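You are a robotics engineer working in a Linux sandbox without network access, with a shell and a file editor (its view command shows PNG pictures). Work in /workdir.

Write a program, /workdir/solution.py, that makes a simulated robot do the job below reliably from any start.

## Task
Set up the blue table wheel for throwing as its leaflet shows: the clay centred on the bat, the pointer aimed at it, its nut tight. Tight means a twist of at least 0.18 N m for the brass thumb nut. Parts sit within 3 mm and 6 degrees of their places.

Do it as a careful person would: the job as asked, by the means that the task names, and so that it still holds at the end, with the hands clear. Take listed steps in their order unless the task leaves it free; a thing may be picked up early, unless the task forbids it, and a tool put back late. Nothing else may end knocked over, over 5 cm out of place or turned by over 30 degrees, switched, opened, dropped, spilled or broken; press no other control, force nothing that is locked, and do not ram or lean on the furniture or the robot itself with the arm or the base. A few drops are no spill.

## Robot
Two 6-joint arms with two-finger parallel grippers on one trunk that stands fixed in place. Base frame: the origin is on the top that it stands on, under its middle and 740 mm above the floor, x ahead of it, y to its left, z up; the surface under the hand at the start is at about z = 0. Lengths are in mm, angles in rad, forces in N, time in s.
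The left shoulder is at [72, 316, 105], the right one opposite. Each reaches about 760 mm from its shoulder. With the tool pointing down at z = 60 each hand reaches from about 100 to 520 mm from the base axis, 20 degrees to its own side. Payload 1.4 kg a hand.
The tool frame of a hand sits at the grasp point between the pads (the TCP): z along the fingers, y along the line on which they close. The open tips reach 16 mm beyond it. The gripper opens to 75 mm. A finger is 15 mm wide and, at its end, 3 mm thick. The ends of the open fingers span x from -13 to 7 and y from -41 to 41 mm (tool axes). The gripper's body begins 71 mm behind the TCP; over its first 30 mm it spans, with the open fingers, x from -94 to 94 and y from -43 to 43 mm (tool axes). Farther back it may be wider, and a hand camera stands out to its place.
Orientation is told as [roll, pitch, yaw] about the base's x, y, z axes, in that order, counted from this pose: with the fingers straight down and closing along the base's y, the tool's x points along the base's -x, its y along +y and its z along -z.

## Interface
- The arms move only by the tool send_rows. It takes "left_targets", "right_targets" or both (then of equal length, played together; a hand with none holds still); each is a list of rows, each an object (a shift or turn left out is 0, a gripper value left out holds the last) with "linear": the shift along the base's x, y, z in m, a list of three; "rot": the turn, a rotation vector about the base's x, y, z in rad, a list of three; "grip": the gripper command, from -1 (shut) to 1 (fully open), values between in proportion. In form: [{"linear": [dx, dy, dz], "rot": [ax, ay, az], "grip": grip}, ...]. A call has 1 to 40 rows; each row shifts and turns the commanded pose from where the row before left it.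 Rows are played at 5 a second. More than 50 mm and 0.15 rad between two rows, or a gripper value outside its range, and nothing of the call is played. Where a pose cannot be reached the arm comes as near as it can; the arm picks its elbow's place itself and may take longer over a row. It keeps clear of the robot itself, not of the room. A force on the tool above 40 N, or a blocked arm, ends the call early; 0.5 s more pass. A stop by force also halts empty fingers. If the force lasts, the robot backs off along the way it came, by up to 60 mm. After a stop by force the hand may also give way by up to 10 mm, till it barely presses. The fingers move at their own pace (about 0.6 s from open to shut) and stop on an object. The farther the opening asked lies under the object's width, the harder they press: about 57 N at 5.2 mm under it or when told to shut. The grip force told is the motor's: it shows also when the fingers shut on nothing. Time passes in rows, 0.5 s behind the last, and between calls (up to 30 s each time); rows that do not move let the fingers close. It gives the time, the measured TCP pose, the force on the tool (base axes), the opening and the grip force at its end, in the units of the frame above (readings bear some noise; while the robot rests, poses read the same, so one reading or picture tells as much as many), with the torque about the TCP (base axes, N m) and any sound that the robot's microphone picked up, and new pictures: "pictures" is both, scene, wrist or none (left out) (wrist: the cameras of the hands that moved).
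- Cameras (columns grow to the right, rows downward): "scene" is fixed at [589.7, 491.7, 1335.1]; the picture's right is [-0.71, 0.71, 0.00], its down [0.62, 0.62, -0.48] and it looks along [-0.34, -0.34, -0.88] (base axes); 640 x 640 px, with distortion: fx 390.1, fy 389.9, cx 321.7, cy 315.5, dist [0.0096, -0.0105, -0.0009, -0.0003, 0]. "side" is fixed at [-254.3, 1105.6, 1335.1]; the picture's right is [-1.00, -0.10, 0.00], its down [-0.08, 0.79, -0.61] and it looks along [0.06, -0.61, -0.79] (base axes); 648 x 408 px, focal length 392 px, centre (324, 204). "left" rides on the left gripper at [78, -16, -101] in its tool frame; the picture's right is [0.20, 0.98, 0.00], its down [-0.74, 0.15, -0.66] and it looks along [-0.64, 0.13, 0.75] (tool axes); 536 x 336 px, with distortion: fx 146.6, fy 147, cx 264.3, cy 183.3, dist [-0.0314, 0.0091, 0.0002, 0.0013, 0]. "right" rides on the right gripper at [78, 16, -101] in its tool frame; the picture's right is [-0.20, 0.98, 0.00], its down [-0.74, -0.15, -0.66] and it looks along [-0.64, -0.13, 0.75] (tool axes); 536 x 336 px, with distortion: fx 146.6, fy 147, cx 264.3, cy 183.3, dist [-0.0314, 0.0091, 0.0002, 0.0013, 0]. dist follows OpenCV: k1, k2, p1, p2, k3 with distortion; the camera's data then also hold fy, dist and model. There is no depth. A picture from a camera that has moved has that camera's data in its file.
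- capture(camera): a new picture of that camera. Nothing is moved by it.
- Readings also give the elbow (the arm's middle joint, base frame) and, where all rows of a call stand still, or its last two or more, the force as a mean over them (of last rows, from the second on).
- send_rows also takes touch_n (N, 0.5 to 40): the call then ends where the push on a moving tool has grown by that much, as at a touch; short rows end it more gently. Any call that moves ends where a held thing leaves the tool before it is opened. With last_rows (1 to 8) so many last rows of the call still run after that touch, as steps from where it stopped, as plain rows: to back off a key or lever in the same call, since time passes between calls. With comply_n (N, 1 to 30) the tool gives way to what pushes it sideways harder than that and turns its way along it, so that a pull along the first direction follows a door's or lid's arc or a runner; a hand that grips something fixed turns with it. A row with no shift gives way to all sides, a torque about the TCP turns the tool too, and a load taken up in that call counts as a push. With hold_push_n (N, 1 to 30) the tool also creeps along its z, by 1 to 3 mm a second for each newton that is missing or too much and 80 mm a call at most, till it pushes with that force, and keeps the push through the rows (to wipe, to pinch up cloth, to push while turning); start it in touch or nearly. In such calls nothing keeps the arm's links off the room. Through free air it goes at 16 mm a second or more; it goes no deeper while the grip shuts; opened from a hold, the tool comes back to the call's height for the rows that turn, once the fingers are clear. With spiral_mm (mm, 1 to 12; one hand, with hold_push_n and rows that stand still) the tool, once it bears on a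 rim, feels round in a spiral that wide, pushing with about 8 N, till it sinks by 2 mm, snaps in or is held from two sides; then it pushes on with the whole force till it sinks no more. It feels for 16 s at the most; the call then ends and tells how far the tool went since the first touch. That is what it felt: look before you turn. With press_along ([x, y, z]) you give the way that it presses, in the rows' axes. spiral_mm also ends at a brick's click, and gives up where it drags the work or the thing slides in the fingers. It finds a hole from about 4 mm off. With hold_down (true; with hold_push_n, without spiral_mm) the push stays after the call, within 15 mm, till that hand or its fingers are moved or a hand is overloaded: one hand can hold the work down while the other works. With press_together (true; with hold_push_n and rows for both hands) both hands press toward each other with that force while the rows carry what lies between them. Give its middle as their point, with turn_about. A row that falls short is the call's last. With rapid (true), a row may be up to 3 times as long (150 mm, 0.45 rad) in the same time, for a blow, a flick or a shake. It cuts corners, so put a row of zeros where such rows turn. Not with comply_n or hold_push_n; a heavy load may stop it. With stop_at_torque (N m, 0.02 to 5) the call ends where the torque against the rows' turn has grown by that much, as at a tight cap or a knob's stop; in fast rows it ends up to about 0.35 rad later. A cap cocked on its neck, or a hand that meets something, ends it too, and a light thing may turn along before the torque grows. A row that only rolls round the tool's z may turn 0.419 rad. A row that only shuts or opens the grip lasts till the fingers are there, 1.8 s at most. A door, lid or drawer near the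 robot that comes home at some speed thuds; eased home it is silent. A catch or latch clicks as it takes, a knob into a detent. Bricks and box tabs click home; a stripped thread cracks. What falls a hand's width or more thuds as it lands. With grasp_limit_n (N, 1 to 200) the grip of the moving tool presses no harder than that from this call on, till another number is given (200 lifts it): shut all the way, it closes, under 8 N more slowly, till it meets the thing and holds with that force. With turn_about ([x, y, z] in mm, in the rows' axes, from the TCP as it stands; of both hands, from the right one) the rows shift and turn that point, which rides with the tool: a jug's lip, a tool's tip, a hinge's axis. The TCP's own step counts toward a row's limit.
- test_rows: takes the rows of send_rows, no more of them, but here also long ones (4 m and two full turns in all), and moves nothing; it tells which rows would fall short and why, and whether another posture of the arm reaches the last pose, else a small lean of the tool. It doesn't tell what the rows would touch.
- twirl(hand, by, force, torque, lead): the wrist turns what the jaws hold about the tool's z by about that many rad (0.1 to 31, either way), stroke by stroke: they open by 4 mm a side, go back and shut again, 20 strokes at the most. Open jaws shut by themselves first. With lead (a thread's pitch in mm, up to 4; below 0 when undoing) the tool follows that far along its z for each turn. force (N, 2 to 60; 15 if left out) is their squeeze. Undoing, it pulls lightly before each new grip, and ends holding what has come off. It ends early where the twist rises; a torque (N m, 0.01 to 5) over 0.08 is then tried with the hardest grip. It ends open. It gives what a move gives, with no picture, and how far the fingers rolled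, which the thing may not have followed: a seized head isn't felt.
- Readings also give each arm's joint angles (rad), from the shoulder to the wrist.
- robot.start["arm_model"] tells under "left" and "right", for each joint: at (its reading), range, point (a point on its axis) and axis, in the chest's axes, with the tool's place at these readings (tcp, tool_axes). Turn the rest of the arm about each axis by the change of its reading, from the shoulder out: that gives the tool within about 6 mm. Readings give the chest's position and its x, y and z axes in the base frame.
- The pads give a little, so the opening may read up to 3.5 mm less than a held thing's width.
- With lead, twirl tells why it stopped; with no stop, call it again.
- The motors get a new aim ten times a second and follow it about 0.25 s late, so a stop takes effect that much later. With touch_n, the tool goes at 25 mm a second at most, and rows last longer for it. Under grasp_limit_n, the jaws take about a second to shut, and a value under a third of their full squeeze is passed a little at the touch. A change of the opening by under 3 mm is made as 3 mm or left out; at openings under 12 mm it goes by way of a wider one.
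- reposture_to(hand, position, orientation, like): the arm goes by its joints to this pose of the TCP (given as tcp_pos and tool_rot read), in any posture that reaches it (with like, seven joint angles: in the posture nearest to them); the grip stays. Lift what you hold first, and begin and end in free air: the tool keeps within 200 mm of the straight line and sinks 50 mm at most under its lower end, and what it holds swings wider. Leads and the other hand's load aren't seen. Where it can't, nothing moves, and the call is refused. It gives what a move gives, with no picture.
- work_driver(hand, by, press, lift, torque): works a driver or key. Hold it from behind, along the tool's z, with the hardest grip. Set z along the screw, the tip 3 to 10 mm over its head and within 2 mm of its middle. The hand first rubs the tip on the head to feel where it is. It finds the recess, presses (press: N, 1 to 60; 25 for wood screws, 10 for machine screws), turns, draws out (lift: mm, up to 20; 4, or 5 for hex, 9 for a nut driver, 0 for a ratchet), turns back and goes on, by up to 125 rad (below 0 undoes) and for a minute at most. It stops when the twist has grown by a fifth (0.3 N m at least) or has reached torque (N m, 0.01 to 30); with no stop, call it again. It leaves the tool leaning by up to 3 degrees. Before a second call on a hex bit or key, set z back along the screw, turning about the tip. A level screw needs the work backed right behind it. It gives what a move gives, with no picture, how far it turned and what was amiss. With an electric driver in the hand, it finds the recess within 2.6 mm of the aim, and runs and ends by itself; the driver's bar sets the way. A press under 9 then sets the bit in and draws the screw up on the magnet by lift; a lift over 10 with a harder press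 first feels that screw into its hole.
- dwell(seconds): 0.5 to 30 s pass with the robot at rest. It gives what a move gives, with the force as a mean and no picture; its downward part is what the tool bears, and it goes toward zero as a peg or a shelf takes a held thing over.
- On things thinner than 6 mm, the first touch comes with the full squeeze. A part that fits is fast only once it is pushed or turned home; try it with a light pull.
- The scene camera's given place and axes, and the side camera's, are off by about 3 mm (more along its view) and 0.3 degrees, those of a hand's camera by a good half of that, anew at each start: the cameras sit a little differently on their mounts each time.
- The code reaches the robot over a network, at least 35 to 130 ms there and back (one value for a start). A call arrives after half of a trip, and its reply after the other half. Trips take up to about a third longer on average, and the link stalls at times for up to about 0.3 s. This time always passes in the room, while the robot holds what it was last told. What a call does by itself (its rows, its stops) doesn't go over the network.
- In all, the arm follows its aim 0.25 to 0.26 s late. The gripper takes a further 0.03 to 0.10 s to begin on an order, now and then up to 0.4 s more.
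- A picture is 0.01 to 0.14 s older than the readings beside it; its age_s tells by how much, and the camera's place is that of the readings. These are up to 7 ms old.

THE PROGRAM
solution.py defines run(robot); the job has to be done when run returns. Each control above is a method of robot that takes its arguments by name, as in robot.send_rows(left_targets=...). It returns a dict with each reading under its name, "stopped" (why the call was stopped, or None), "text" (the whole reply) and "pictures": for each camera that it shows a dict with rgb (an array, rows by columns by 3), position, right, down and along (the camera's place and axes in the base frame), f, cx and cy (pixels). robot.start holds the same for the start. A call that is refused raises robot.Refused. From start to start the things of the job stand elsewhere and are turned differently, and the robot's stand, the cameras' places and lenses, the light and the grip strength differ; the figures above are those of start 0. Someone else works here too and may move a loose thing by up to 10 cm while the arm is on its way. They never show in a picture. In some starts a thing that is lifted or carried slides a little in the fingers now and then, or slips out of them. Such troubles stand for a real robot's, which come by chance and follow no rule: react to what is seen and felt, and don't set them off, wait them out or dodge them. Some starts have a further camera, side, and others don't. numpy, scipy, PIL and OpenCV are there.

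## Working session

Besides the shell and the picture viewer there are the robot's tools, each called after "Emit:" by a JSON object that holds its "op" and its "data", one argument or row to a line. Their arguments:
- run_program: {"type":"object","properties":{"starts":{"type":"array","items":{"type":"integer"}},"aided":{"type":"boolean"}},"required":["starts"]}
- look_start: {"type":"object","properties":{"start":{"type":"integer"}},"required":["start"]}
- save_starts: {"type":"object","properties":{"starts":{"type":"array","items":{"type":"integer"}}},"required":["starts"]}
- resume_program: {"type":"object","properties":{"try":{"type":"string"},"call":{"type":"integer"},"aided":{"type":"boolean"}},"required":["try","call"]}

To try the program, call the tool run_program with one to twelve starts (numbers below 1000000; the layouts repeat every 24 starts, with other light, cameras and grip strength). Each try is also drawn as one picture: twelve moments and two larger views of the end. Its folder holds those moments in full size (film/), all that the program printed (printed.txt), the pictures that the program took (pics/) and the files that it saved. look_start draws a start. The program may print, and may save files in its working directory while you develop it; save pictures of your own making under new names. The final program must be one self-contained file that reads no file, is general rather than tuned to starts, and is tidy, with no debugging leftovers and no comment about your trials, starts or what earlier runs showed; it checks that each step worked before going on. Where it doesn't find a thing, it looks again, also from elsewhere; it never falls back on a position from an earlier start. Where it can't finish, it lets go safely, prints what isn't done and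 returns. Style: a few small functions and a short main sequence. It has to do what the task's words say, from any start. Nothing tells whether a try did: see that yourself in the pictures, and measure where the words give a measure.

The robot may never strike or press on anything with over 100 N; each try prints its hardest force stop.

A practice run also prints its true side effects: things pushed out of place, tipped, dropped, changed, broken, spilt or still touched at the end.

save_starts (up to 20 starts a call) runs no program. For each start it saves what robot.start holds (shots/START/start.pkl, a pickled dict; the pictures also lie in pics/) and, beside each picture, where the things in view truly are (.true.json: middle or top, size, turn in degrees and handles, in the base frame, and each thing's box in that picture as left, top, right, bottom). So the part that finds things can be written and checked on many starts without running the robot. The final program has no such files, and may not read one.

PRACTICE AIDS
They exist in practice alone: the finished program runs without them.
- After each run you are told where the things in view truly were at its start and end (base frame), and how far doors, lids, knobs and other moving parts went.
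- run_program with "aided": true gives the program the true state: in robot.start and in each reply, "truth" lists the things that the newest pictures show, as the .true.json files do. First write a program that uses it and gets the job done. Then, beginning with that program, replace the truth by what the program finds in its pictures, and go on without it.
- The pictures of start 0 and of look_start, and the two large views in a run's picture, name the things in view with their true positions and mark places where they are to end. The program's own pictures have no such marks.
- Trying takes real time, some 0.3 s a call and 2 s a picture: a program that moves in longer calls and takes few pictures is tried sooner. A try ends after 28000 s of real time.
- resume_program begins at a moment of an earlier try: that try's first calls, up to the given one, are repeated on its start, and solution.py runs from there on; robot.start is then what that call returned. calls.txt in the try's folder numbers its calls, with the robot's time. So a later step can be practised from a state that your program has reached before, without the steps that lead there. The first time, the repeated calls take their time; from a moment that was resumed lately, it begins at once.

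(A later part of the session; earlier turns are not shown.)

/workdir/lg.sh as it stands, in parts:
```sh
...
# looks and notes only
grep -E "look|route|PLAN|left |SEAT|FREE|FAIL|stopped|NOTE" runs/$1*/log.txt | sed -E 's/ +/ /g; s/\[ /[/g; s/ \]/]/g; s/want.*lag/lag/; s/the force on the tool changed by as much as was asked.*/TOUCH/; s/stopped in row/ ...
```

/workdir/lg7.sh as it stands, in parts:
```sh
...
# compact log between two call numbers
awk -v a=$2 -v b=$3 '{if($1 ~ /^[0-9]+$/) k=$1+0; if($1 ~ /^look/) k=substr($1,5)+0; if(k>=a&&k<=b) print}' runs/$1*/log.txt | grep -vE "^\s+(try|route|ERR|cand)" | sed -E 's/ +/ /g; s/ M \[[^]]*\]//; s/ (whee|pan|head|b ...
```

```bash
cd /workdir; sed -n 457,720p runs/075_start2418/log.txt | sed -E 's/ +/ /g; s/stopped in row ([0-9]+) \((left|right) hand\): /STOP\1 /; s/the force on the tool changed by as much as was asked.*/touch/; s/np.int64//' | cut -c1-190
```

```text
STEP post
PLAN post right 0.84 False [ -5. 0. 71.3 0. 135. 0. ]
 route 1.0 211.0
304 t665.6 r n28 at [ 417. -272.9 119.9] want [ 65.7 -385.1 -101.3] lag [-0.7 -0.2 -1.3] F [ 1.2 -0.2 0.3] M [0.0, 0.0, 0.03] w 50.5 0.0 
 look305 r [ 0.3 1.7 -0.6 0.4 -0. -0. ] RACK:0.88 POST:0.70 rest:0.52 nut:0.68
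306 t667.5 r n1 {'touch_n': 10} at [ 417.5 -272.8 119.8] want [ 0.1 -1.4 1.9] lag [ 0.2 -0.1 -1.4] F [ 0.7 -0.2 -1.2] M [-0.01, -0.01, 0.01] w 50.5 0.2 
 look307 r [-0.2 -0.2 -0.5 0. 0.1 -0. ] RACK:0.90 POST:0.71 rest:0.51 nut:0.70
308 t670.2 r n5 {'touch_n': 10} at [ 432.3 -275.1 102.9] want [ 15.5 -1.9 -18.5] lag [-0.5 -0.1 1.9] F [0.8 0.1 0.6] M [0.01, 0.03, -0.04] w 50.5 0.1 
 look309 r [ 0.3 -0. 0. -0. -0.1 -0. ] RACK:0.88 POST:0.69 rest:0.53 nut:0.59
310 t673.3 r n6 {'touch_n': 10} at [ 450.6 -279.2 76.5] want [ 19.5 -2.6 -27.1] lag [-1.4 -1.1 0.6] F [ 0.1 -0.2 1.1] M [0.02, 0.04, 0.01] w 50.5 0.1 
311 t674.1 r n1 {'touch_n': 10} at [ 450.9 -278.8 74.6] want [ 1.1 0.9 -0.5] lag [-0.9 -0.5 -1.4] F [-1.8 0. -1.6] M [-0.01, 0.01, -0.02] w 50.5 0.1 
312 t674.9 r n1 {'touch_n': 10} at [ 452.4 -278.4 75. ] want [0.8 0.5 0.7] lag [ 0.7 -0.1 -0.3] F [-2. 0.5 -0.9] M [0.01, 0.0, -0.01] w 50.5 0.0 
313 t675.7 r n1 {'touch_n': 10} at [ 452.8 -278.1 75.6] want [-0.1 0.3 0.4] lag [0.5 0. 0.2] F [-1.7 -0.5 -0.4] M [0.02, 0.02, -0.05] w 50.5 0.0 
 look314 r [ 0.1 -1.1 0.1 -0.1 -0. -0.2] POST:0.76 rest:0.57 rack:0.82 nut:0.59
315 t678.0 r n1 {'grasp_limit_n': 200} at [ 453.5 -278.6 75.9] want [0. 0. 0.] lag [0.6 0.6 0.2] F [-1. 0.5 0.5] M [0.0, 0.0, 0.02] w 11.0 58.5 
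316 t680.0 r n7 at [ 454.2 -277.2 110.1] want [ 0.3 0.1 36.2] lag [ 0.7 1.3 -1.9] F [ 0.5 -0.8 -0.8] M [0.01, -0.03, 0.0] w 11.0 59.0 
317 t680.9 r n1 at [ 454.4 -277.3 125.3] want [ 0.1 0. 15. ] lag [ 0.1 -0. 0.2] F [ 0.4 -0.8 -1.5] M [0.0, -0.1, 0.0] w 11.0 58.8 
 look318 r [-0.2 -0.4 -0.3 -0. 0. -0.1] POST*:0.81([-0. -0.3 0.2]1.5) rest:0.52 rack:0.94 nut:0.64
 route 1.0 197.0
319 t686.8 r n21 at [479.1 24.4 208.7] want [ 24. 297.3 83.4] lag [-1. -1.1 1.9] F [-2.1 -1.5 -3. ] M [0.02, 0.02, -0.02] w 11.0 58.4 
 route 1.0 263.0
320 t694.2 l n33 at [414.9 143.7 240. ] want [ 80.6 -298.4 11.7] lag [-1.6 0.9 -1.3] F [ 1.1 -0.3 -0.3] M [0.02, 0.0, 0.01] w 74.8 0.1 
 watch left 1.98 [416.7 142.7 241.2 64.3 111.3 -33.5]
 look321 l [ 1.1 1.3 -0. -0. -0.1 0.2] WHEE:0.67 head:0.73 pan:0.99 pan:0.81 bat:0.88 rest:0.78 post:0.57 ball:0.58
 look322 r [ 0.7 -1.7 0.9 -0.1 -0.1 -0.1] POST*:0.69([-0.7 0.3 -0.7]0.4) WHEE:0.55 head:0.22 pan:0.66 pan:0.78 bat:0.77 rest:0.79 pin:0.82 ball:0.33
 look323 l [ 0. 0.2 0. -0. -0. 0.1] WHEE:0.71 POST:0.59 head:0.79 pan:0.99 pan:0.81 bat:0.87 rest:0.78 ball:0.57
324 t700.2 r n7 {'touch_n': 15} at [478.4 23.5 174.1] want [ -0.6 0.6 -31.8] lag [-0.9 -0. -3.1] F [ 3.1 2.1 -0.2] M [0.01, 0.02, -0.01] w 11.0 58.9 
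325 t701.1 r n1 {'touch_n': 15} at [479.4 23.7 176.5] want [ 0.5 -0.1 2.2] lag [0.5 0.3 0.1] F [-0.3 0.5 -1. ] M [-0.01, -0.04, -0.05] w 11.0 59.2 
 look326 r [-1.7 1.6 -0.6 0. 0.2 0.1] POST*:0.70 WHEE:0.63!6 head:0.36 pan:0.77!5 bat:0.71 rest:0.65 pin:0.54 ball:0.37
 look327 l [ 0. 0.1 0. -0. -0. 0. ] WHEE:0.62 POST:0.60 head:0.71 pan:0.98 pan:0.80 bat:0.86 rest:0.75 ball:0.58
328 t704.9 r n2 {'touch_n': 15} at [479. 22.7 172.4] want [ 1.1 -2.3 -4.9] lag [-0.3 -0.6 0.5] F [2.5 1.3 0.7] M [-0.01, 0.0, 0.0] w 11.0 58.7 
 look329 r [-0.1 -0.3 -0.4 -0.1 0. -0.1] POST*:0.72 WHEE:0.62 head:0.39 pan:0.64 pan:0.79 bat:0.69 rest:0.60 pin:0.56 ball:0.42
 look330 l [-0. 0.1 0. -0. -0. 0. ] WHEE:0.74 POST:0.67 head:0.77 pan:0.98 pan:0.81 bat:0.89 rest:0.77 ball:0.56
331 t712.0 r n19 {'touch_n': (7)} at [479.4 25.7 137.7] want [ 0.1 1. -37.8] lag [-0. 2.2 3.1] F [0.5 1.2 3. ] M [-0.06, 0.05, -0.03] w 11.0 58.6 
 look332 r [ 1. -1.6 -0. 0. 0. -0.2] POST*:0.79 WHEE:0.60 head:0.79 pan:0.66 pan:0.74!5 bat:0.73 rest:0.66 pin:0.13 ball:0.44
 look333 l [-0. 0.1 0. -0. -0. 0. ] WHEE:0.82 POST:0.58 head:0.71 pan:0.97 pan:0.81 bat:0.85 rest:0.76 ball:0.58
 left [ 0.44 -0.36 -0.41]
 SEAT [ 0.44 -0.36 -0.41 0.51 -0.68 -0.13]
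334 t715.7 r n1 at [480.8 24.4 138.3] want [0. 0. 0.] lag [0.3 0.2 0.4] F [-0.6 0.1 -0.3] M [0.02, 0.01, 0.03] w 50.0 0.1 
335 t717.5 r n6 at [457.9 -1.1 180.2] want [-24. -26.1 44.6] lag [ 1.3 0.4 -3.1] F [1.4 1.5 0.9] M [0.01, -0.01, -0.04] w 50.0 0.0 
 look336 r [-1.5 1.6 -0.1 -0. 0.1 0.3] POST:0.84([-0.1 -0. 0. ]1.2) WHEE:0.64 head:0.27 pan:0.74 pan:0.78 bat:0.66 rest:0.53 pin:0.32 ball:0.35
 look337 l [-0. 0.1 0. -0. 0. 0. ] WHEE:0.83 POST:0.65 head:0.77 pan:0.98 pan:0.82 bat:0.88 rest:0.78 ball:0.60
 FREE [-0. 0.04 0.1 0.35 0.24 -0.81]
STEP pointer
PLAN pointer left 0.16 True [ 27.9 0. 18.8 0. 165. 0. ]
 route 1.0 236.0
338 t731.2 r n31 at [ 330.7 -427.3 243.2] want [-124.9 -414.9 65.6] lag [ 1.2 -0.9 0.8] F [ 0.9 0.5 -0.6] M [0.01, 0.02, -0.02] w 50.0 0.1 
 route 0.9 269.0
339 t742.9 l n40 at [543.3 258.1 69.9] want [ 134.1 115.4 -185. ] lag [ 1.1 -1.9 2.4] F [-2.7 -0.3 -0.7] M [0.0, -0.02, -0.03] w 28.8 0.0 
340 t745.7 l n11 at [545.1 264.7 53.5] want [ 2.8 6.3 -16.9] lag [-1. 0.4 -0. ] F [-0.7 -1.3 -0.2] M [-0.01, 0.02, -0.02] w 28.8 0.0 
 look341 l [-4.1 -0.9 -0.3 -0.3 0.8 -0.2] POIN:0.54!5([ 0.4 0.1 -0. ]2.1) whee:0.71 pan:0.65
342 t747.8 l n2 {'touch_n': 10} at [548.1 267.7 49.7] want [ 6.2 3.7 -1. ] lag [ 0.3 0.4 -1.9] F [-0.9 0. -0.4] M [-0.02, 0.01, 0.02] w 28.8 0.1 
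 look343 l [-0.6 -0.2 -0.5 -0. 0.1 -0. ] POIN:0.48 whee:0.55 pan:0.63
344 t750.1 l n3 {'touch_n': 10} at [549.3 266.6 39.4] want [ 1.1 -0.7 -12.2] lag [-0.1 -0.3 2.1] F [-1.7 0.8 1.3] M [0.0, -0.02, -0.03] w 28.8 0.0 
345 t750.9 l n1 {'touch_n': 10} at [548.7 266.6 37.3] want [-0.5 0.2 -1.7] lag [-0.2 -0.2 -0.5] F [ 1. -0.2 1.2] M [-0.01, 0.02, -0.02] w 28.8 0.1 
 look346 l [-0.2 0.1 -0.3 0. -0. 0. ] POIN:0.42 whee:0.63 pan:0.57
347 t753.3 l n3 {'touch_n': 10} at [551.5 267. 21.8] want [ 1.9 -0.3 -17.5] lag [0.4 0.5 2.1] F [-1. 0.2 1.2] M [-0.02, 0.05, 0.03] w 28.8 0.0 
348 t754.1 l n1 {'touch_n': 10} at [551.2 266.5 20. ] want [-0.7 -0.4 -1.7] lag [ 0.3 -0.1 -0.1] F [0.2 1. 7.3] M [0.01, 0.14, -0.02] w 28.8 0.0 
349 t754.9 l n1 {'touch_n': 10} at [551.6 266.7 19.9] want [-0.5 -0. -0.4] lag [0.8 0.2 0.1] F [-2.7 0.4 3. ] M [-0.01, 0.12, 0.03] w 28.8 0.3 
350 t755.7 l n1 {'touch_n': 10} at [551.4 266.3 20. ] want [-0.7 -0.1 -0.2] lag [ 0.5 -0.3 0.3] F [0.8 0.2 5.8] M [0.04, 0.09, 0.0] w 28.8 0.1 
351 t756.5 l n1 {'touch_n': 10} at [551.2 267.2 20.1] want [-0.5 0.1 -0.2] lag [0.3 0.9 0.3] F [ 1.9 -0.2 5.7] M [0.05, 0.15, 0.0] w 28.8 0.1 
 look352 l [-0.4 0.1 0.1 0. 0.1 0.1] POIN:0.39 whee:0.55 pan:0.40
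353 t758.6 l n1 {'grasp_limit_n': 200} at [549.8 266.8 19.8] want [0. 0. 0.] lag [-1. -0.6 -0.4] F [1.3 0. 1.1] M [0.02, 0.01, -0.04] w 11.2 59.1 
354 t760.5 l n6 at [550.2 266.3 47.1] want [ 0.1 0.3 32.1] lag [-0.6 -0.5 -5.3] F [ 0.6 0.9 -0.3] M [-0.02, -0.02, 0.06] w 11.2 59.0 
355 t761.2 l n1 at [550.6 265.8 62.6] want [ 0. 0.1 15. ] lag [ 0.2 -0.5 0.3] F [-0.8 -0.9 -1.4] M [-0.02, -0.01, -0.02] w 11.0 59.0 
 look356 l [-2.4 0.7 -0.7 0.1 0.5 -0. ] POIN*:0.67 whee:0.70 pan:0.62
 route 1.0 276.0
357 t775.0 l n40 at [411.7 39. 245. ] want [-147.7 -241.3 191.9] lag [1.6 0.8 2.6] F [ 0.1 1. -0.5] M [0.0, -0.03, 0.0] w 11.0 58.8 
358 t782.2 l n33 at [296.2 -95.4 38.1] want [-124.1 -147.4 -214.7] lag [-0.3 0.7 0.3] F [-1.7 2.4 -0.3] M [-0.04, 0.0, 0.0] w 11.0 59.0 
 look359 l [ 1.6 -0. 0.5 -0.1 -0.2 0.1] POIN*:0.64 whee:0.41 rest:0.50 rack:0.77
360 t784.5 l n3 {'touch_n': 15} at [293.9 -95.2 29.8] want [-3.2 -0.5 -9.9] lag [-0.9 0.7 0.9] F [-0.3 0.1 -0.1] M [0.03, -0.03, 0.06] w 11.0 59.2 
 look361 l [ 0. 0.3 -0.3 0. 0. -0.2] POIN*:0.64 whee:0.45 rack:0.84
362 t786.6 l n2 {'touch_n': 15} at [294.7 -96.5 21.6] want [ 0.8 -0.9 -6.4] lag [-0.2 -0.6 -1.3] F [ 0.9 -1.5 0.1] M [0.0, -0.01, 0.0] w 11.0 59.1 
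363 t787.4 l n1 {'touch_n': 15} at [294.5 -96.4 21.4] want [0.1 0.5 0.9] lag [-0.3 -0.4 -1.1] F [ 0.5 -1.5 0.5] M [0.0, -0.02, 0.02] w 11.0 58.8 
364 t788.2 l n1 {'touch_n': 15} at [294.7 -95.2 21.3] want [0.2 0.4 0.9] lag [ 0.1 0.9 -1.2] F [-0.7 -0.2 0.6] M [0.0, -0.03, 0.05] w 11.0 58.8 
365 t789.0 l n1 {'touch_n': 15} at [294.7 -95.3 21.2] want [ 0. -0.4 1. ] lag [-0. 0.3 -1.1] F [-0.1 0.2 -0.5] M [-0.01, 0.02, 0.0] w 11.0 58.7 
366 t789.8 l n1 {'touch_n': 15} at [295.1 -97.6 24.3] want [ 0. -0.3 0.9] lag [ 0.4 -1.9 2.4] F [ 0.3 -0.5 0.1] M [0.04, 0.02, -0.01] w 11.0 58.8 
 look367 l [-0.3 0.1 -0.2 0. 0.1 -0.1] POIN*:0.52 whee:0.60 rack:0.81
368 t792.5 l n3 {'touch_n': 3} at [294.2 -95.1 18.5] want [-0.2 1.6 -5.6] lag [-0.7 0.7 -0.2] F [-1. 1.2 -0.3] M [0.02, -0.02, 0.02] w 11.0 58.8 STOP3 touch
 look369 l [ 0. 0.1 -0.1 -0. 0. -0. ] POIN*:0.51 whee:0.64 rack:0.82
 left [-0.31 -0.35 0.18]
370 t794.3 l n1 at [294.5 -96. 19.8] want [0. 0. 1.] lag [ 0.2 -0. -0.2] F [-0.8 1. -0.4] M [0.0, 0.04, 0.08] w 11.0 59.3 
 SEAT [-0.15 -0.41 0.89 0.01 -0.12 -0.29]
371 t795.3 l n1 at [294.7 -96.2 19.8] want [0. 0. 0.] lag [ 0.2 -0.1 0. ] F [ 0.4 -0.2 0. ] M [0.0, 0.0, -0.02] w 28.0 0.0 
372 t796.8 l n4 at [294.7 -96. 51. ] want [ 0.4 0.7 32. ] lag [-0.3 0.6 -1. ] F [-0.4 1. -0.5] M [0.01, 0.01, -0.02] w 28.0 0.0 
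 look373 l [-0.2 0.4 -0.8 0.2 0.1 -0.1] POIN:0.69 whee:0.60 rest:0.27 rack:0.82
 FREE [-0.2 0.32 -0.09 0.53 0.01 0.1 ]
PLAN pointer left 0.58 False [ 5.8 -0. 19.3 -169.1 0. 61.6]
 route 1.0 70.0
374 t808.2 l n40 at [279.9 -58.4 56.3] want [-16.6 36.9 -0.3] lag [-0.7 0.1 -0.8] F [-0.2 -3.5 0.5] M [0.03, 0.04, -0.01] w 38.0 0.0 
375 t814.2 l n27 at [310.3 -81.3 52.3] want [ 30.3 -22. -1.4] lag [-0.6 0.6 0.3] F [ 0.2 -2.8 -0.3] M [0.04, 0.04, -0.03] w 38.0 0.1 
 look376 l [-0.7 -0.8 -0. 0.1 -0.2 -0.1] POIN:0.63([-0.9 0.3 -0.3]0.7) whee:0.58 pan:0.66 pan:0.52 rest:0.60 rack:0.61 post:0.63 nut:0.61
377 t816.3 l n1 {'touch_n': 10} at [310.2 -80.8 52.1] want [1.1 1.3 0.1] lag [-0.4 -0.1 0.2] F [-0.1 -3.3 0.2] M [0.01, 0.05, 0.01] w 38.0 0.1 
 look378 l [-0.3 -0.2 -0.4 0. -0. -0. ] POIN:0.69 whee:0.54 pan:0.59 pan:0.51 rest:0.60 rack:0.64 post:0.65 nut:0.58
379 t818.8 l n3 {'touch_n': 10} at [310.8 -82.9 39.7] want [ 1. -1. -14.3] lag [-0.4 -0.9 2.5] F [-0.4 0.6 0.9] M [-0.05, 0.07, 0.03] w 38.0 0.0 
380 t819.6 l n1 {'touch_n': 10} at [311.7 -82. 38.1] want [ 0.2 0.7 -1.8] lag [0.7 0.2 0. ] F [-0.3 2.4 -0.8] M [0.01, -0.01, 0.0] w 38.0 0.0 
 look381 l [ 0.3 0. 0.6 0.1 -0.1 -0.1] POIN:0.61 whee:0.63 pan:0.30 pan:0.61 rest:0.66 rack:0.66 post:0.70 nut:0.78
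382 t822.3 l n4 {'touch_n': 10} at [313.2 -83.9 21.5] want [ 0.5 -1.4 -18.3] lag [ 0.9 -0.6 1.3] F [ 0.1 -0.2 0. ] M [0.01, 0.04, -0.01] w 38.0 0.1 
383 t823.1 l n1 {'touch_n': 10} at [312.6 -83.6 20.5] want [-0.7 0.5 -1. ] lag [ 0.1 -0.3 -0. ] F [ 0.3 -0.7 0.7] M [0.0, -0.03, -0.02] w 38.0 0.1 
384 t823.9 l n1 {'touch_n': 10} at [312.6 -82.9 20.2] want [-0.2 0.3 -0.2] lag [ 0.2 0.4 -0.1] F [-1.3 -2.3 3.4] M [0.09, 0.1, 0.02] w 38.0 0.0 
 look385 l [-0.1 0.1 -0.2 0.1 0.1 -0.1] POIN:0.66 whee:0.76 pan:0.75 rest:0.69 rack:0.67 post:0.91 nut:0.83
386 t826.1 l n1 {'grasp_limit_n': 200} at [311.6 -82.3 19.7] want [0. 0. 0.] lag [-1. 0.5 -0.5] F [ 0.8 -1.3 0.8] M [0.04, 0.02, -0.07] w 21.5 59.3 
387 t827.9 l n6 at [312.8 -84.2 49. ] want [ 0.5 0.7 32.1] lag [ 1.2 -1.8 -2.7] F [ 0. -0.3 -1.1] M [0.0, -0.02, -0.02] w 21.5 58.9 
388 t828.7 l n1 at [313.1 -83.3 61.9] want [ 0.2 0.3 15. ] lag [ 0.3 0.9 -2.2] F [ 0.6 1.3 -1.2] M [0.01, -0.02, 0.04] w 21.5 59.8 
 look389 l [-0.1 -0.1 -0.6 0. -0. -0. ] POIN*:0.66 whee:0.60 head:0.27 pan:0.62 pan:0.79 bat:0.24 rest:0.63 rack:0.68 post:0.43 nut:0.66
 route 1.0 266.0
390 t837.1 l n31 at [479.5 34.1 238.9] want [179.2 130.3 188.4] lag [-0.9 1.8 0.6] F [-2.3 0.9 -1.8] M [-0.03, -0.05, 0.02] w 21.5 58.8 
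 route 1.0 244.0
391 t845.5 r n37 at [416.5 -91.5 255.6] want [ 87.4 330.3 7.9] lag [ 0.3 -0.8 -2.2] F [ 1.3 0.7 -0.5] M [-0.04, 0.01, -0.01] w 75.0 0.0 
 watch right 2.17 [416.3 -90.7 257.9 -49.3 85.3 45.1]
 look392 r [ 0.5 -1. -1.6 -0.1 0.2 -0.2] WHEE:0.00 pan:0.83 bat:0.90 post:0.56 poin:0.70 ball:0.61
 look393 l [-0.4 -0. 0.5 -0.2 0.1 -0.1] POIN*:0.68 POST:0.69!5([-0.3 -0.4 -0.1]1.4) whee:0.68 pan:0.97 rest:0.53 rack:0.79
 look394 r [ 0. -0.1 -0. 0. 0. -0. ] POST:0.56 POIN:0.58 pan:0.80 bat:0.91 ball:0.74
395 t850.1 l n2 {'touch_n': 15} at [479.9 31.5 229.3] want [ 2.6 -2.7 -9. ] lag [-0.5 0.6 -2.2] F [ 2.7 -0.7 1.1] M [0.0, 0.02, 0.0] w 21.5 58.8 
 look396 l [ 1.4 0.9 -0. 0.1 -0.2 0.2] POIN*:0.68 POST:0.74!6 whee:0.80 pan:0.93 rest:0.56 rack:0.80
 look397 r [-0.1 -0. 0.1 -0. -0.1 0. ] POST:0.59 POIN:0.66 pan:0.76 bat:0.91 ball:0.66
398 t853.5 l n1 {'touch_n': 15} at [480. 30.4 225.6] want [-1.4 -1.5 -3.5] lag [-0.3 -0.6 0.5] F [ 2. -1.9 0.9] M [0.01, 0.04, -0.05] w 21.5 59.0 
399 t854.3 l n1 {'touch_n': 15} at [480.1 30.7 225.2] want [ 0.2 0.4 -0.4] lag [-0.1 -0.1 0.1] F [ 3. -2.3 1.5] M [0.0, 0.02, 0.02] w 21.5 59.3 
 look400 l [-0. -0.2 -0.1 0. -0. -0. ] POIN*:0.68 POST:0.79([-0. -0. 0.]1.6) whee:0.78 pan:0.91 rest:0.54 rack:0.80
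 look401 r [-0.1 -0. 0.1 -0. -0. 0. ] POST:0.56 POIN:0.78 pan:0.76 bat:0.90 ball:0.75
402 t860.8 l n17 {'touch_n': (5)} at [484.1 30.2 194.7] want [ 0.4 0.4 -33.8] lag [ 3.1 -0.8 3.8] F [ 1.7 -1.7 4.7] M [0.04, 0.05, 0.02] w 21.5 58.4 
 look403 l [-0.8 -1.2 1.2 -0.1 -0.1 -0.1] POIN*:0.71 POST:0.84([0.1 0.2 0.1]2.0) whee:0.67 pan:0.92 bat:0.97 rest:0.58 rack:0.87
 look404 r [-0. -0.1 -0.1 0. 0. -0. ] POST:0.67 POIN:0.86 pan:0.75 bat:0.90 ball:0.77
 left [ 0.45 -0.88 0.81]
 SEAT [ 0.45 -0.88 0.81 -1.53 -2.22 2.24]
405 t864.4 l n1 at [482.7 28.9 195.3] want [0. 0. 0.] lag [-0.8 -0.3 -0.6] F [ 1.6 -0.5 0.8] M [-0.02, -0.01, 0.04] w 38.5 0.1 
406 t865.8 l n4 at [482.9 29.1 226.7] want [ 0.4 0.4 32.1] lag [ 0.2 0.3 -0.2] F [-1.9 0.2 -0.8] M [0.0, 0.0, 0.0] w 38.5 0.0 
 look407 l [ 0. -0.1 0.3 -0. -0.1 0. ] POIN:0.60([ 2.3 -0.4 -2.1]1.8) POST:0.74!6([-0.2 -0.2 -0. ]4.0) whee:0.68 pan:0.95 rest:0.50 rack:0.79
 look408 r [ 0.1 -0.2 -0.2 0.1 0.1 -0. ] POST:0.65!5 POIN:0.83!7([-0.6 -0.8 1.8]4.6) pan:0.74 bat:0.90 ball:0.76
 FREE [ 2.03 0.36 -0.24 -2.34 -4.32 0.44]
STEP nut
PLAN nut right 0.79 False [ -6.9 0. 19.7 0. 130. 0. ]
 route 1.0 255.0
409 t875.7 l n32 at [329.1 427.2 240.1] want [-148.9 418.6 1.5] lag [ 0.3 1.1 -2. ] F [1.1 1. 0.8] M [0.04, 0.0, -0.04] w 38.5 0.0 
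 route 1.0 242.0
410 t881.4 r n24 at [ 646.6 -221.2 55.8] want [ 225.8 -130.1 -200.4] lag [0.7 2.1 3.2] F [ 0.7 -0.1 0.7] M [0.0, -0.02, 0.04] w 46.0 0.0 
 look411 r [ 0. 1.7 0.5 0.1 -0.1 0.2] NUT:0.68
412 t883.4 r n2 {'touch_n': 10} at [ 645. -225. 52.2] want [-1.6 -4.7 -4.7] lag [-0.1 -0.8 0.8] F [-0.1 0.1 0.6] M [-0.01, 0.05, 0.02] w 46.0 0.0 
 look413 r [ 0.1 0.1 0.4 0. -0.1 0. ] NUT:0.67
414 t885.6 r n3 {'touch_n': 10} at [ 643.8 -225.8 36.6] want [ 0. 0.7 -15.4] lag [-1.3 -1.6 -0.3] F [ 1.1 0.1 -0.1] M [-0.03, 0.02, -0.03] w 46.0 0.1 
415 t886.4 r n1 {'touch_n': 10} at [ 643.7 -224.5 34.9] want [1. 1.1 0.3] lag [-1. 0.1 -2. ] F [-0.2 0.2 0.7] M [-0.01, 0.03, 0.05] w 46.0 0.1 
416 t887.3 r n1 {'touch_n': 10} at [ 645.4 -224.4 36.7] want [0.8 0.2 1.3] lag [ 0.9 -0. 0.5] F [-2.1 -0.1 -0.1] M [0.0, -0.01, 0.01] w 46.0 0.0 
 look417 r [-0.1 -0.8 -0.3 -0. 0.1 -0.1] NUT:0.73
418 t889.6 r n3 {'touch_n': 10} at [ 644.4 -223.6 19.6] want [ -0.2 1. -17.1] lag [-0.7 0.5 0.1] F [-0.3 -0.2 0.4] M [0.03, 0.03, 0.06] w 46.0 0.1 
419 t890.4 r n1 {'touch_n': 10} at [ 644.9 -223.9 19.3] want [ 0.5 -0.4 -0.1] lag [-0. 0.1 -0.2] F [-1.6 -0.2 -0.5] M [-0.03, 0.05, -0.02] w 46.0 0.1 
 look420 r [-0.4 -1.6 0.7 0. -0. -0.2] NUT:0.58!5([-0.4 -0.2 -0. ]6.1)
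421 t892.4 r n1 {'grasp_limit_n': 200} at [ 644.8 -225.4 19.9] want [0. 0. 0.] lag [ 0.3 0.2 -0.1] F [-0.2 -0.3 0. ] M [0.0, -0.01, -0.01] w 24.0 59.2 
422 t893.4 r n2 at [ 643.9 -225.8 25.5] want [ 0.1 0. 10.8] lag [-0.9 -0.4 -4.8] F [ 0.6 0.7 -0.9] M [-0.01, -0.05, -0.01] w 24.0 58.8 
423 t894.2 r n1 at [ 644.5 -225.3 40.2] want [ 0. 0. 15.] lag [ 0.6 0.5 -0.2] F [ 0.4 -0.3 -1.2] M [0.02, -0.02, 0.02] w 24.0 59.2 
 look424 r [ 0. 0. -0. -0. -0. 0.] NUT*:0.55
 route 0.91 227.0
425 t900.8 r n24 at [474.4 23.9 239.6] want [-171.2 242.7 198. ] lag [-0.2 -1. 1.9] F [2.8 1.7 1.4] M [-0.01, 0.01, 0.0] w 24.0 59.4 
 route 1.0 281.0
426 t909.2 l n37 at [431.2 111.5 254.2] want [ 80.3 -325.8 31. ] lag [-0.8 -0.3 -0. ] F [ 0.5 0.6 -0.3] M [0.0, 0.0, 0.02] w 75.0 0.1 
 watch left 2.32 [432.3 111.7 254.3 49.3 85.3 -45.1]
 look427 l [ 0.3 0.2 -0.6 -0. 0.2 0.1] WHEE:0.00 post:0.73 poin:0.64([-1.2 -0.4 0.2]0.3) nut:0.75([ 0.2 0.1 -1.1]0.3)
 look428 r [ 1. -0.9 -0.1 0.1 -0. -0.1] NUT*:0.70 POST:0.80 whee:0.69 head:0.45 pan:0.82 pan:0.70 bat:0.83 poin:0.68([0.9 0.3 0.2]1.3) ball:0.17
 look429 l [ 0. -0.1 0. 0. 0. 0. ] POST:0.78 NUT:0.69 poin:0.57
430 t913.8 r n2 {'touch_n': 15} at [475.7 25.5 231.1] want [ 1. 2.5 -8.1] lag [ 0.2 0.4 -0.4] F [2.3 1.4 0. ] M [-0.07, 0.08, 0.06] w 24.0 58.5 
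 look431 r [ 0.2 -0.5 -0.2 -0. 0. -0.1] NUT*:0.80 POST:0.75 whee:0.65 head:0.34 pan:0.89 pan:0.65 bat:0.86 poin:0.65 ball:0.32
 look432 l [ 0. -0.1 0. 0. -0. 0. ] POST:0.82 NUT:0.72 poin:0.58
433 t917.4 r n2 {'touch_n': 15} at [475.4 24.9 226.2] want [-0.4 0.4 -6. ] lag [ 0.1 -0.4 0.7] F [2.9 1.8 1. ] M [-0.04, 0.02, 0.02] w 24.0 59.0 
 look434 r [-0.4 0.1 -0.2 -0. 0.1 0.1] NUT*:0.75 POST:0.72 whee:0.64 head:0.34 pan:0.06 pan:0.66 bat:0.82 poin:0.74 ball:0.34
 look435 l [ 0. -0. 0. 0. -0. 0.] POST:0.90 NUT:0.81 poin:0.56
436 t922.0 r n7 {'touch_n': (5)} at [475.2 26.1 215.7] want [ -0.1 1.1 -12.9] lag [0.5 0.1 2.6] F [ 0. -0.9 -0.3] M [-0.07, 0.01, 0.05] w 24.0 59.2 
 look437 r [-0.1 -0.2 0.9 -0. -0.1 0.1] NUT*:0.55 POST:0.67([ 0.1 -0.1 -0.1]1.3) whee:0.53 head:0.23 pan:0.63 bat:0.80 poin:0.70 ball:0.30
 look438 l [ 0. -0.1 -0. 0. -0. 0. ] POST:0.91 NUT:0.85 poin:0.54
 left [ 0.82 -0.16 0.1 ]
 SEAT [ 0.82 -0.16 0.1 -0.11 -0.2 1.06]
439 t925.5 r n1 at [475.3 25.9 216.8] want [0. 0. 0.] lag [ 0.2 0. -0.2] F [0.1 0.1 1.6] M [-0.03, -0.01, 0.02] w 47.0 0.0 
440 t927.0 r n4 at [475.4 27.9 250.8] want [ 0.2 -0.1 31.9] lag [-0. 1.8 2. ] F [-3.1 -2.7 -2. ] M [0.0, 0.0, 0.03] w 47.0 0.0 
 look441 r [-0.7 0.7 -0.1 0. 0.1 0.1] NUT:0.62 POST:0.69 whee:0.66 head:0.57 pan:0.72 bat:0.81 poin:0.70 ball:0.26
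 look442 l [ 0. -0.1 -0. 0. -0. -0. ] POST:0.88 NUT:0.82 poin:0.60
 FREE [ 0.47 0.05 0.05 -0.26 0.18 -0.1 ]
STEP screwing the nut down
 route 1.0 239.0
443 t937.2 r n33 at [ 332.1 -425.4 240.3] want [-143.2 -443.4 -3.6] lag [ 2.1 -0. -1.6] F [-0.8 0.1 -1.9] M [-0.01, -0.01, -0.04] w 47.0 0.0 
 route 0.91 285.0
444 t945.4 l n36 at [472.7 25.4 243.9] want [ 57.5 -100.4 -21.4] lag [-1.3 -1.6 0.9] F [-1.6 1.6 -2. ] M [0.03, 0.02, 0.02] w 40.0 0.0 
 look445 l [-2. -0.5 0.3 0. 0.1 -0.1] NUT:0.64 POST:0.71 whee:0.57 head:0.36 pan:0.68 bat:0.83 poin:0.72 ball:0.38
446 t947.5 l n1 at [474.2 26.6 233.7] want [ 3.8 1.9 -13.7] lag [-0.3 -0.5 1.1] F [-2.1 2. -2.3] M [-0.02, -0.01, 0.0] w 40.0 0.1 
447 t948.3 l n1 at [474.4 26.1 232.4] want [ 0.1 0.4 -0.7] lag [ 0.1 -0.9 -0.8] F [-1.8 1.9 -2.5] M [-0.02, -0.01, 0.0] w 40.0 0.1 
448 t949.1 l n1 at [474.1 27.8 229.4] want [-0. 0.6 0.3] lag [-0.3 1. -3.6] F [ 1.5 -2.2 1.5] M [0.0, 0.03, -0.02] w 40.0 0.1 
449 t949.9 l n1 at [475.2 27.6 233. ] want [ 0.1 -0.3 2.3] lag [1. 0.2 1.7] F [-1.1 1.5 -2.2] M [0.0, -0.05, 0.01] w 40.0 0.1 
450 t950.8 l n1 at [474.5 27.2 233.6] want [-0.5 -0.2 -0.1] lag [-0.3 -0.2 0.6] F [ 0.1 -1.4 1.8] M [-0.01, -0.01, 0.01] w 40.0 0.0 
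 look451 l [-1.7 -0.6 -1.1 0.1 0.3 -0.1] NUT:0.64 POST:0.72 whee:0.60 head:0.41 pan:0.72 bat:0.82 poin:0.68 ball:0.41
 NUT 131.1 False
452 t953.0 l n1 at [475.8 28.4 216.3] want [ 2.3 0.2 -15. ] lag [-0.1 2.2 -1.7] F [ 1.8 -3.5 1.7] M [0.07, -0.02, 0.0] w 40.0 0.2 
453 t953.8 l n1 at [476. 26. 219.1] want [-0.5 -1.1 0.8] lag [ 0.6 -1.3 2.2] F [-3.2 3.5 -2.1] M [-0.03, 0.01, -0.01] w 40.0 0.1 
454 t954.6 l n1 at [475.1 26.7 216.9] want [-0.5 0.5 -1.1] lag [-0.5 0.1 -1.3] F [ 0.9 -1. 2.1] M [0.03, 0.04, 0.07] w 40.0 0.2 
455 t955.6 l n1 {'grasp_limit_n': 200} at [475.3 26.9 217.5] want [0. 0. 0.] lag [0.2 0.2 0.5] F [-1.8 2.7 0.1] M [0.0, -0.05, 0.01] w 25.8 58.7 
456 t959.8 l n18 {'stop_at_torque': 0.2} at [483.4 35.9 217.4] want [ 6.9 17.1 5.9] lag [ 0.8 -1.8 1.5] F [-1.7 -0.1 -1. ] M [-0.15, -0.1, 0.05] w 25.8 59.1 
457 t960.8 l n1 at [483.4 37.4 216.6] want [0. 0. 0.] lag [ 0. 1.5 -0.9] F [-0.2 -0.6 1.1] M [0.0, -0.02, 0.01] w 39.8 0.0 
458 t965.1 l n18 at [472.1 29.7 215.5] want [-11.5 -16. -8.1] lag [-1.5 -0. -0.5] F [-2.3 3.8 -1.3] M [-0.03, 0.02, -0.02] w 39.8 0.1 
 look459 l [ 0.4 -0.8 0.5 -0.2 -0.1 -0.2] NUT:0.67 POST:0.79 whee:0.62 head:0.28 pan:0.73 bat:0.87 pin:0.74 poin:0.72 ball:0.38
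 NUT 131.5 False
460 t967.3 l n1 at [474.8 26.8 217.8] want [ 2.4 -1.3 1.6] lag [ 0.1 -0.9 0.1] F [-1.6 1.8 -2.6] M [-0.02, 0.01, -0.01] w 39.8 0.0 
461 t968.3 l n1 {'grasp_limit_n': 200} at [474.8 26.8 217.7] want [0. 0. 0.] lag [ 0. 0. -0.2] F [-2.3 2.7 0.7] M [-0.01, -0.01, 0.0] w 25.5 59.2 
462 t972.5 l n18 {'stop_at_torque': 0.2} at [482.7 37.1 216.8] want [ 6. 17.8 5.6] lag [ 3.4 -0. 1.8] F [-1.8 0.2 -0.2] M [-0.07, -0.05, 0.04] w 25.2 59.1 
463 t973.6 l n1 at [481.5 38.1 215.1] want [0. 0. 0.] lag [-1.1 0.9 -2. ] F [ 1.6 -0.3 1.7] M [-0.01, -0.03, 0.03] w 40.2 0.0 
464 t977.8 l n18 at [470.5 28.8 215.3] want [ -9.8 -17.3 -8.1] lag [-2.8 -0.1 0.8] F [-1.9 2.8 -2. ] M [-0.01, 0.03, -0.04] w 40.2 0.0 
 look465 l [ 0.4 -0.7 0.9 -0.3 -0.1 -0.1] NUT:0.62 POST:0.80 whee:0.56 head:0.36 pan:0.73 bat:0.87 pin:0.84 poin:0.70 ball:0.53
 NUT 131.3 False
466 t980.0 l n1 at [475.7 27. 216.9] want [ 4.7 -1. 1.4] lag [ 0.4 -0. -0.6] F [-1.8 2. -2.1] M [-0.03, 0.01, -0.03] w 40.2 0.1 
467 t981.0 l n1 {'grasp_limit_n': 200} at [476.1 27.5 217.2] want [0. 0. 0.] lag [0.5 0.4 0.3] F [-2.8 2.1 -0.3] M [-0.03, -0.06, -0.05] w 24.0 58.6 
468 t985.3 l n18 {'stop_at_torque': 0.2} at [483.5 34.7 216.2] want [ 6.6 15.6 5.8] lag [ 2.4 -0.9 1.6] F [-1.4 -0.8 -0.5] M [-0.04, -0.09, 0.03] w 24.0 58.1 
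469 t986.3 l n1 at [482.4 35.4 214. ] want [0. 0. 0.] lag [-1. 0.7 -2.4] F [ 1.8 -1.2 0.6] M [-0.05, -0.01, 0.0] w 40.0 0.1 
470 t990.7 l n18 at [473.8 29. 215.1] want [ -8.2 -14.5 -8. ] lag [-1.9 0.1 1.6] F [-2.1 2.8 -1.9] M [-0.02, 0.03, -0.03] w 40.0 0.0 
 look471 l [ 0.4 -0.4 0.6 -0.3 -0.1 0. ] NUT:0.58 POST:0.68([-0.1 -0. 0.1]3.9) whee:0.57 head:0.22 pan:0.76 bat:0.84 pin:0.83 poin:0.71 ball:0.51
 NUT 131.0 False
472 t992.9 l n1 at [477.1 24.7 217.1] want [ 2.9 -3.5 2. ] lag [-0.2 -0.5 -0.5] F [-1.9 3.5 -2.3] M [0.02, 0.0, -0.06] w 40.0 0.1 
473 t993.9 l n1 {'grasp_limit_n': 200} at [477.6 25. 217.4] want [0. 0. 0.] lag [0.5 0.3 0.3] F [ 0.9 -1.5 3.1] M [0.0, 0.07, -0.01] w 24.0 59.3 
474 t998.1 l n18 {'stop_at_torque': 0.2} at [483.4 34.4 216.1] want [ 6.5 16.7 5.8] lag [1. 0.6 1. ] F [-2.5 0.6 -2.3] M [-0.04, 0.02, 0.1] w 24.0 58.9 
475 t999.1 l n1 at [482.3 33.5 215.9] want [0. 0. 0.] lag [-1.1 -1. -0.1] F [-3.2 0.8 -2. ] M [-0.02, -0.03, 0.0] w 40.0 0.0 
476 t1003.4 l n18 at [477.4 24.9 214.1] want [ -5.8 -16.6 -8. ] lag [-0.5 -0. -1.3] F [-1.1 1.8 -1.9] M [-0.03, -0.03, -0.02] w 40.0 0.0 
 look477 l [ 0.3 -0.2 0.7 -0.2 -0.1 -0. ] NUT:0.56 POST:0.56 whee:0.58 head:0.23 pan:0.77 bat:0.86 pin:0.81 poin:0.71 ball:0.56
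 NUT 130.9 False
478 t1005.6 l n1 at [476.9 25.3 217.3] want [-1.3 0.3 2.5] lag [ 0.3 0.4 -0.3] F [-2. 3.5 -2. ] M [-0.01, 0.04, -0.03] w 40.0 0.0 
479 t1006.6 l n1 {'grasp_limit_n': 200} at [477. 25.1 217.2] want [0. 0. 0.] lag [ 0.1 -0.2 -0.2] F [-1.1 2.5 0.3] M [0.0, -0.04, 0.03] w 24.0 59.3 
480 t1010.9 l n18 {'stop_at_torque': 0.2} at [483.6 34.2 216. ] want [ 6.8 16.3 6.1] lag [1.4 0.6 1.2] F [-0.1 -0.9 -0.6] M [-0.05, -0.06, 0.03] w 24.0 58.8 
481 t1011.9 l n1 at [483.8 34.4 215.8] want [0. 0. 0.] lag [ 0.2 0.3 -0.2] F [-1. 0.2 0.3] M [0.0, -0.05, 0.02] w 40.0 0.1 
482 t1016.1 l n18 at [474.1 25.2 215.7] want [ -9.3 -15.9 -8.2] lag [-1.9 -1.4 0.6] F [-2.2 3.4 -1.6] M [-0.02, -0.05, -0.04] w 40.0 0.1 
 look483 l [ 0.8 0.7 0.3 -0.2 -0.1 0.2] NUT:0.60 POST:0.85!7([ 0.1 -0.2 -0. ]4.0) whee:0.56 head:0.39 pan:0.76 bat:0.81 pin:0.62 poin:0.64!5 ball:0.50
 NUT 130.9 False
484 t1018.3 l n1 at [475.1 25.5 216.9] want [ 0.2 -1.5 1.1] lag [ 0.2 1.1 -0.6] F [-0.6 2.6 -1.6] M [-0.02, 0.01, -0.03] w 40.0 0.1 
485 t1019.1 l n1 at [474.6 25.1 217.5] want [-0.1 -0.8 0.5] lag [-0.5 0.5 -0.1] F [-0.1 0. -0.1] M [0.0, 0.02, 0.02] w 40.0 0.1 
486 t1020.1 l n1 {'grasp_limit_n': 200} at [475.7 25.9 216.4] want [0. 0. 0.] lag [ 1.1 0.8 -1.1] F [ 1.8 -2.4 2.8] M [0.01, 0.05, 0.0] w 24.0 59.0 
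487 t1024.4 l n18 {'stop_at_torque': 0.2} at [482. 32.8 215.2] want [ 7.9 14.4 6.4] lag [0.6 1.1 0.8] F [-2.6 1.2 -2. ] M [0.04, 0.0, 0.05] w 24.0 59.2 
488 t1025.4 l n1 at [480.9 32. 213.4] want [0. 0. 0.] lag [-1.1 -0.9 -1.9] F [ 2.1 -0.4 0.1] M [-0.01, 0.01, 0.02] w 40.0 0.0 
489 t1029.6 l n18 at [475.6 23.2 215.4] want [ -6. -14.7 -7.9] lag [-0.8 -1.9 2.4] F [-1.1 2.6 -1.5] M [-0.04, -0.04, -0.06] w 40.0 0.1 
 look490 l [ 0.6 0.5 0.3 -0.2 -0.1 0.2] NUT:0.50 POST:0.74 whee:0.58 head:0.29 pan:0.74 bat:0.82 pin:0.82 poin:0.59!5 ball:0.55
 NUT 130.8 False
491 t1031.8 l n1 at [471.9 24.2 217.2] want [-3.5 0.3 1.4] lag [-0.8 0. -0.4] F [-1.2 1.8 -1.5] M [-0.02, -0.01, -0.01] w 40.0 0.0 
492 t1032.8 l n1 {'grasp_limit_n': 200} at [472. 24.2 217.1] want [0. 0. 0.] lag [ 0.1 0. -0.1] F [-1.2 2.6 -0.3] M [-0.01, 0.04, 0.0] w 24.0 59.2 
493 t1037.0 l n18 {'stop_at_torque': 0.2} at [480.8 35.3 216.1] want [ 8.2 17.7 6.3] lag [2.8 1.9 1. ] F [-2.7 2. -0.5] M [0.05, 0.02, 0.07] w 23.8 58.5 
494 t1038.1 l n1 at [481.1 34.7 215.1] want [0. 0. 0.] lag [ 0.4 -0.6 -1.2] F [-0.6 0.5 -0.5] M [0.03, -0.04, 0.03] w 39.8 0.0 
495 t1042.3 l n18 at [468.6 26.2 215.2] want [-11.9 -15.8 -8. ] lag [-2.5 -0.7 0.6] F [-1.9 3.1 -1.9] M [-0.02, 0.02, -0.01] w 39.8 0.1 
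 look496 l [ 0.7 0.5 0.5 -0.2 -0.1 0.2] NUT:0.51 POST:0.83!5([ 0. -0.2 0. ]2.5) whee:0.56 head:0.28 pan:0.77 bat:0.79 pin:0.93 poin:0.57 ball:0.63
 NUT 130.9 False
497 t1044.5 l n1 at [471.1 22.5 217.6] want [ 1.9 -3.4 1.5] lag [ 0.1 -0.9 0.2] F [-1.6 2.6 -2.2] M [-0.06, 0.01, -0.03] w 39.8 0.0 
498 t1045.5 l n1 {'grasp_limit_n': 200} at [471.2 23. 216.9] want [0. 0. 0.] lag [ 0.1 0.5 -0.8] F [ 0.3 -1.7 1.7] M [-0.02, 0.01, -0.04] w 23.8 59.3 
499 t1049.8 l n18 {'stop_at_torque': 0.2} at [479.1 34.8 215.6] want [ 6.7 17.2 6.4] lag [3.4 3.1 1. ] F [-3.6 2. 0.7] M [0.17, 0.06, 0.06] w 23.8 59.2 
500 t1050.9 l n1 at [477.4 33.6 215.5] want [0. 0. 0.] lag [-1.7 -1.2 -0.2] F [-1.9 0.3 -0.6] M [0.01, 0.0, 0.02] w 39.8 0.0 
501 t1055.3 l n18 at [468.9 22.8 214.1] want [ -9.2 -17.3 -8.6] lag [-1. -1.5 -0.7] F [-1.1 2.2 -1.5] M [0.01, 0.0, -0.03] w 39.8 0.1 
 look502 l [ 0.6 0.2 0.3 -0.1 -0.1 0.1] NUT:0.46 POST:0.83 whee:0.57 head:0.39 pan:0.74 bat:0.80 pin:0.81 poin:0.52 ball:0.50
 NUT 130.8 False
503 t1057.5 l n1 at [468.5 23.3 217.6] want [-0.7 0.4 2.8] lag [-0.3 -0.3 0.3] F [-2.2 2.1 -1.8] M [-0.03, -0.01, 0.0] w 39.8 0.0 
504 t1058.5 l n1 {'grasp_limit_n': 200} at [468.9 23. 217.7] want [0. 0. 0.] lag [ 0.4 -0.3 -0.1] F [ 1.3 -1.4 1.7] M [0.03, -0.01, -0.03] w 23.8 59.1 
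505 t1062.8 l n18 {'stop_at_torque': 0.2} at [477.8 35.2 216.9] want [ 6.6 17.6 6.7] lag [4.6 2.9 1.2] F [-1. 0.6 -2.1] M [0.04, -0.06, 0.09] w 23.8 58.8 
506 t1063.8 l n1 at [474.6 33.8 216.8] want [0. 0. 0.] lag [-3.3 -1.5 -0.2] F [-2.7 1.5 -0.5] M [-0.01, -0.01, 0.05] w 39.8 0.0 
507 t1068.0 l n18 at [466.6 22.7 215.6] want [ -8.5 -18. -8.8] lag [-1.2 -1.1 -0.4] F [-2.2 2.9 -0.8] M [-0.03, -0.05, -0.03] w 39.8 0.1 
 look508 l [ 0.5 0. 0.4 -0.2 -0. 0. ] NUT:0.42 POST:0.81 whee:0.59 head:0.26 pan:0.74 bat:0.82 pin:0.75 poin:0.51 ball:0.51
 NUT 130.9 False
509 t1070.2 l n1 at [467.5 23.9 216.5] want [1.2 0.7 1.3] lag [ 0.1 0.3 -0.8] F [ 0.9 -1.3 1.1] M [0.02, -0.02, -0.03] w 39.8 0.1 
510 t1071.2 l n1 {'grasp_limit_n': 200} at [467.3 23.4 216.8] want [0. 0. 0.] lag [-0.2 -0.5 0.3] F [-1. 1.9 0.3] M [-0.02, -0.03, -0.02] w 23.8 59.0 
511 t1075.5 l n18 {'stop_at_torque': 0.2} at [478. 35.6 216.2] want [ 7.2 17.3 6.1] lag [5.7 3. 2. ] F [-1.1 1.7 -0.3] M [-0.03, 0.0, 0.06] w 23.8 59.7 
512 t1076.5 l n1 at [474.7 33.4 215.6] want [0. 0. 0.] lag [-3.4 -2.2 -0.7] F [1.2 0. 0.3] M [0.01, -0.03, 0.04] w 39.8 0.1 
513 t1080.8 l n18 at [464.7 24.1 213.9] want [-10. -16. -8.9] lag [-1.8 -1.4 -0.7] F [-0.6 2.2 -1.4] M [-0.02, -0.01, -0.05] w 39.8 0.2 
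 look514 l [ 0.7 0.4 0.4 -0.1 -0.1 0.1] NUT:0.45 POST:0.86 whee:0.59 head:0.45 pan:0.76 bat:0.79 rest:0.95 pin:0.87 poin:0.57 ball:0.50
 NUT 130.2 False
515 t1083.0 l n1 at [466. 24.3 216.4] want [ 1.1 -0.8 2. ] lag [-0.3 0.5 -0.4] F [-1.8 3.3 -2.6] M [-0.02, 0.03, -0.02] w 39.8 0.1 
516 t1084.0 l n1 {'grasp_limit_n': 200} at [466.1 25.1 215.5] want [0. 0. 0.] lag [ 0.1 0.8 -0.9] F [ 1. -2.2 1.6] M [0.06, 0.03, -0.02] w 24.0 58.8 
517 t1088.2 l n18 {'stop_at_torque': 0.2} at [478.5 35.8 214.8] want [ 9. 15.7 6.8] lag [5.9 3.4 1.4] F [-1.7 1.5 -2.4] M [0.01, -0.06, 0.06] w 24.0 59.3 
518 t1089.2 l n1 at [474.4 33.3 215.7] want [0. 0. 0.] lag [-4.2 -2.4 0.7] F [-2.4 0.2 -1.4] M [0.01, -0.03, 0.02] w 40.0 0.0 
```

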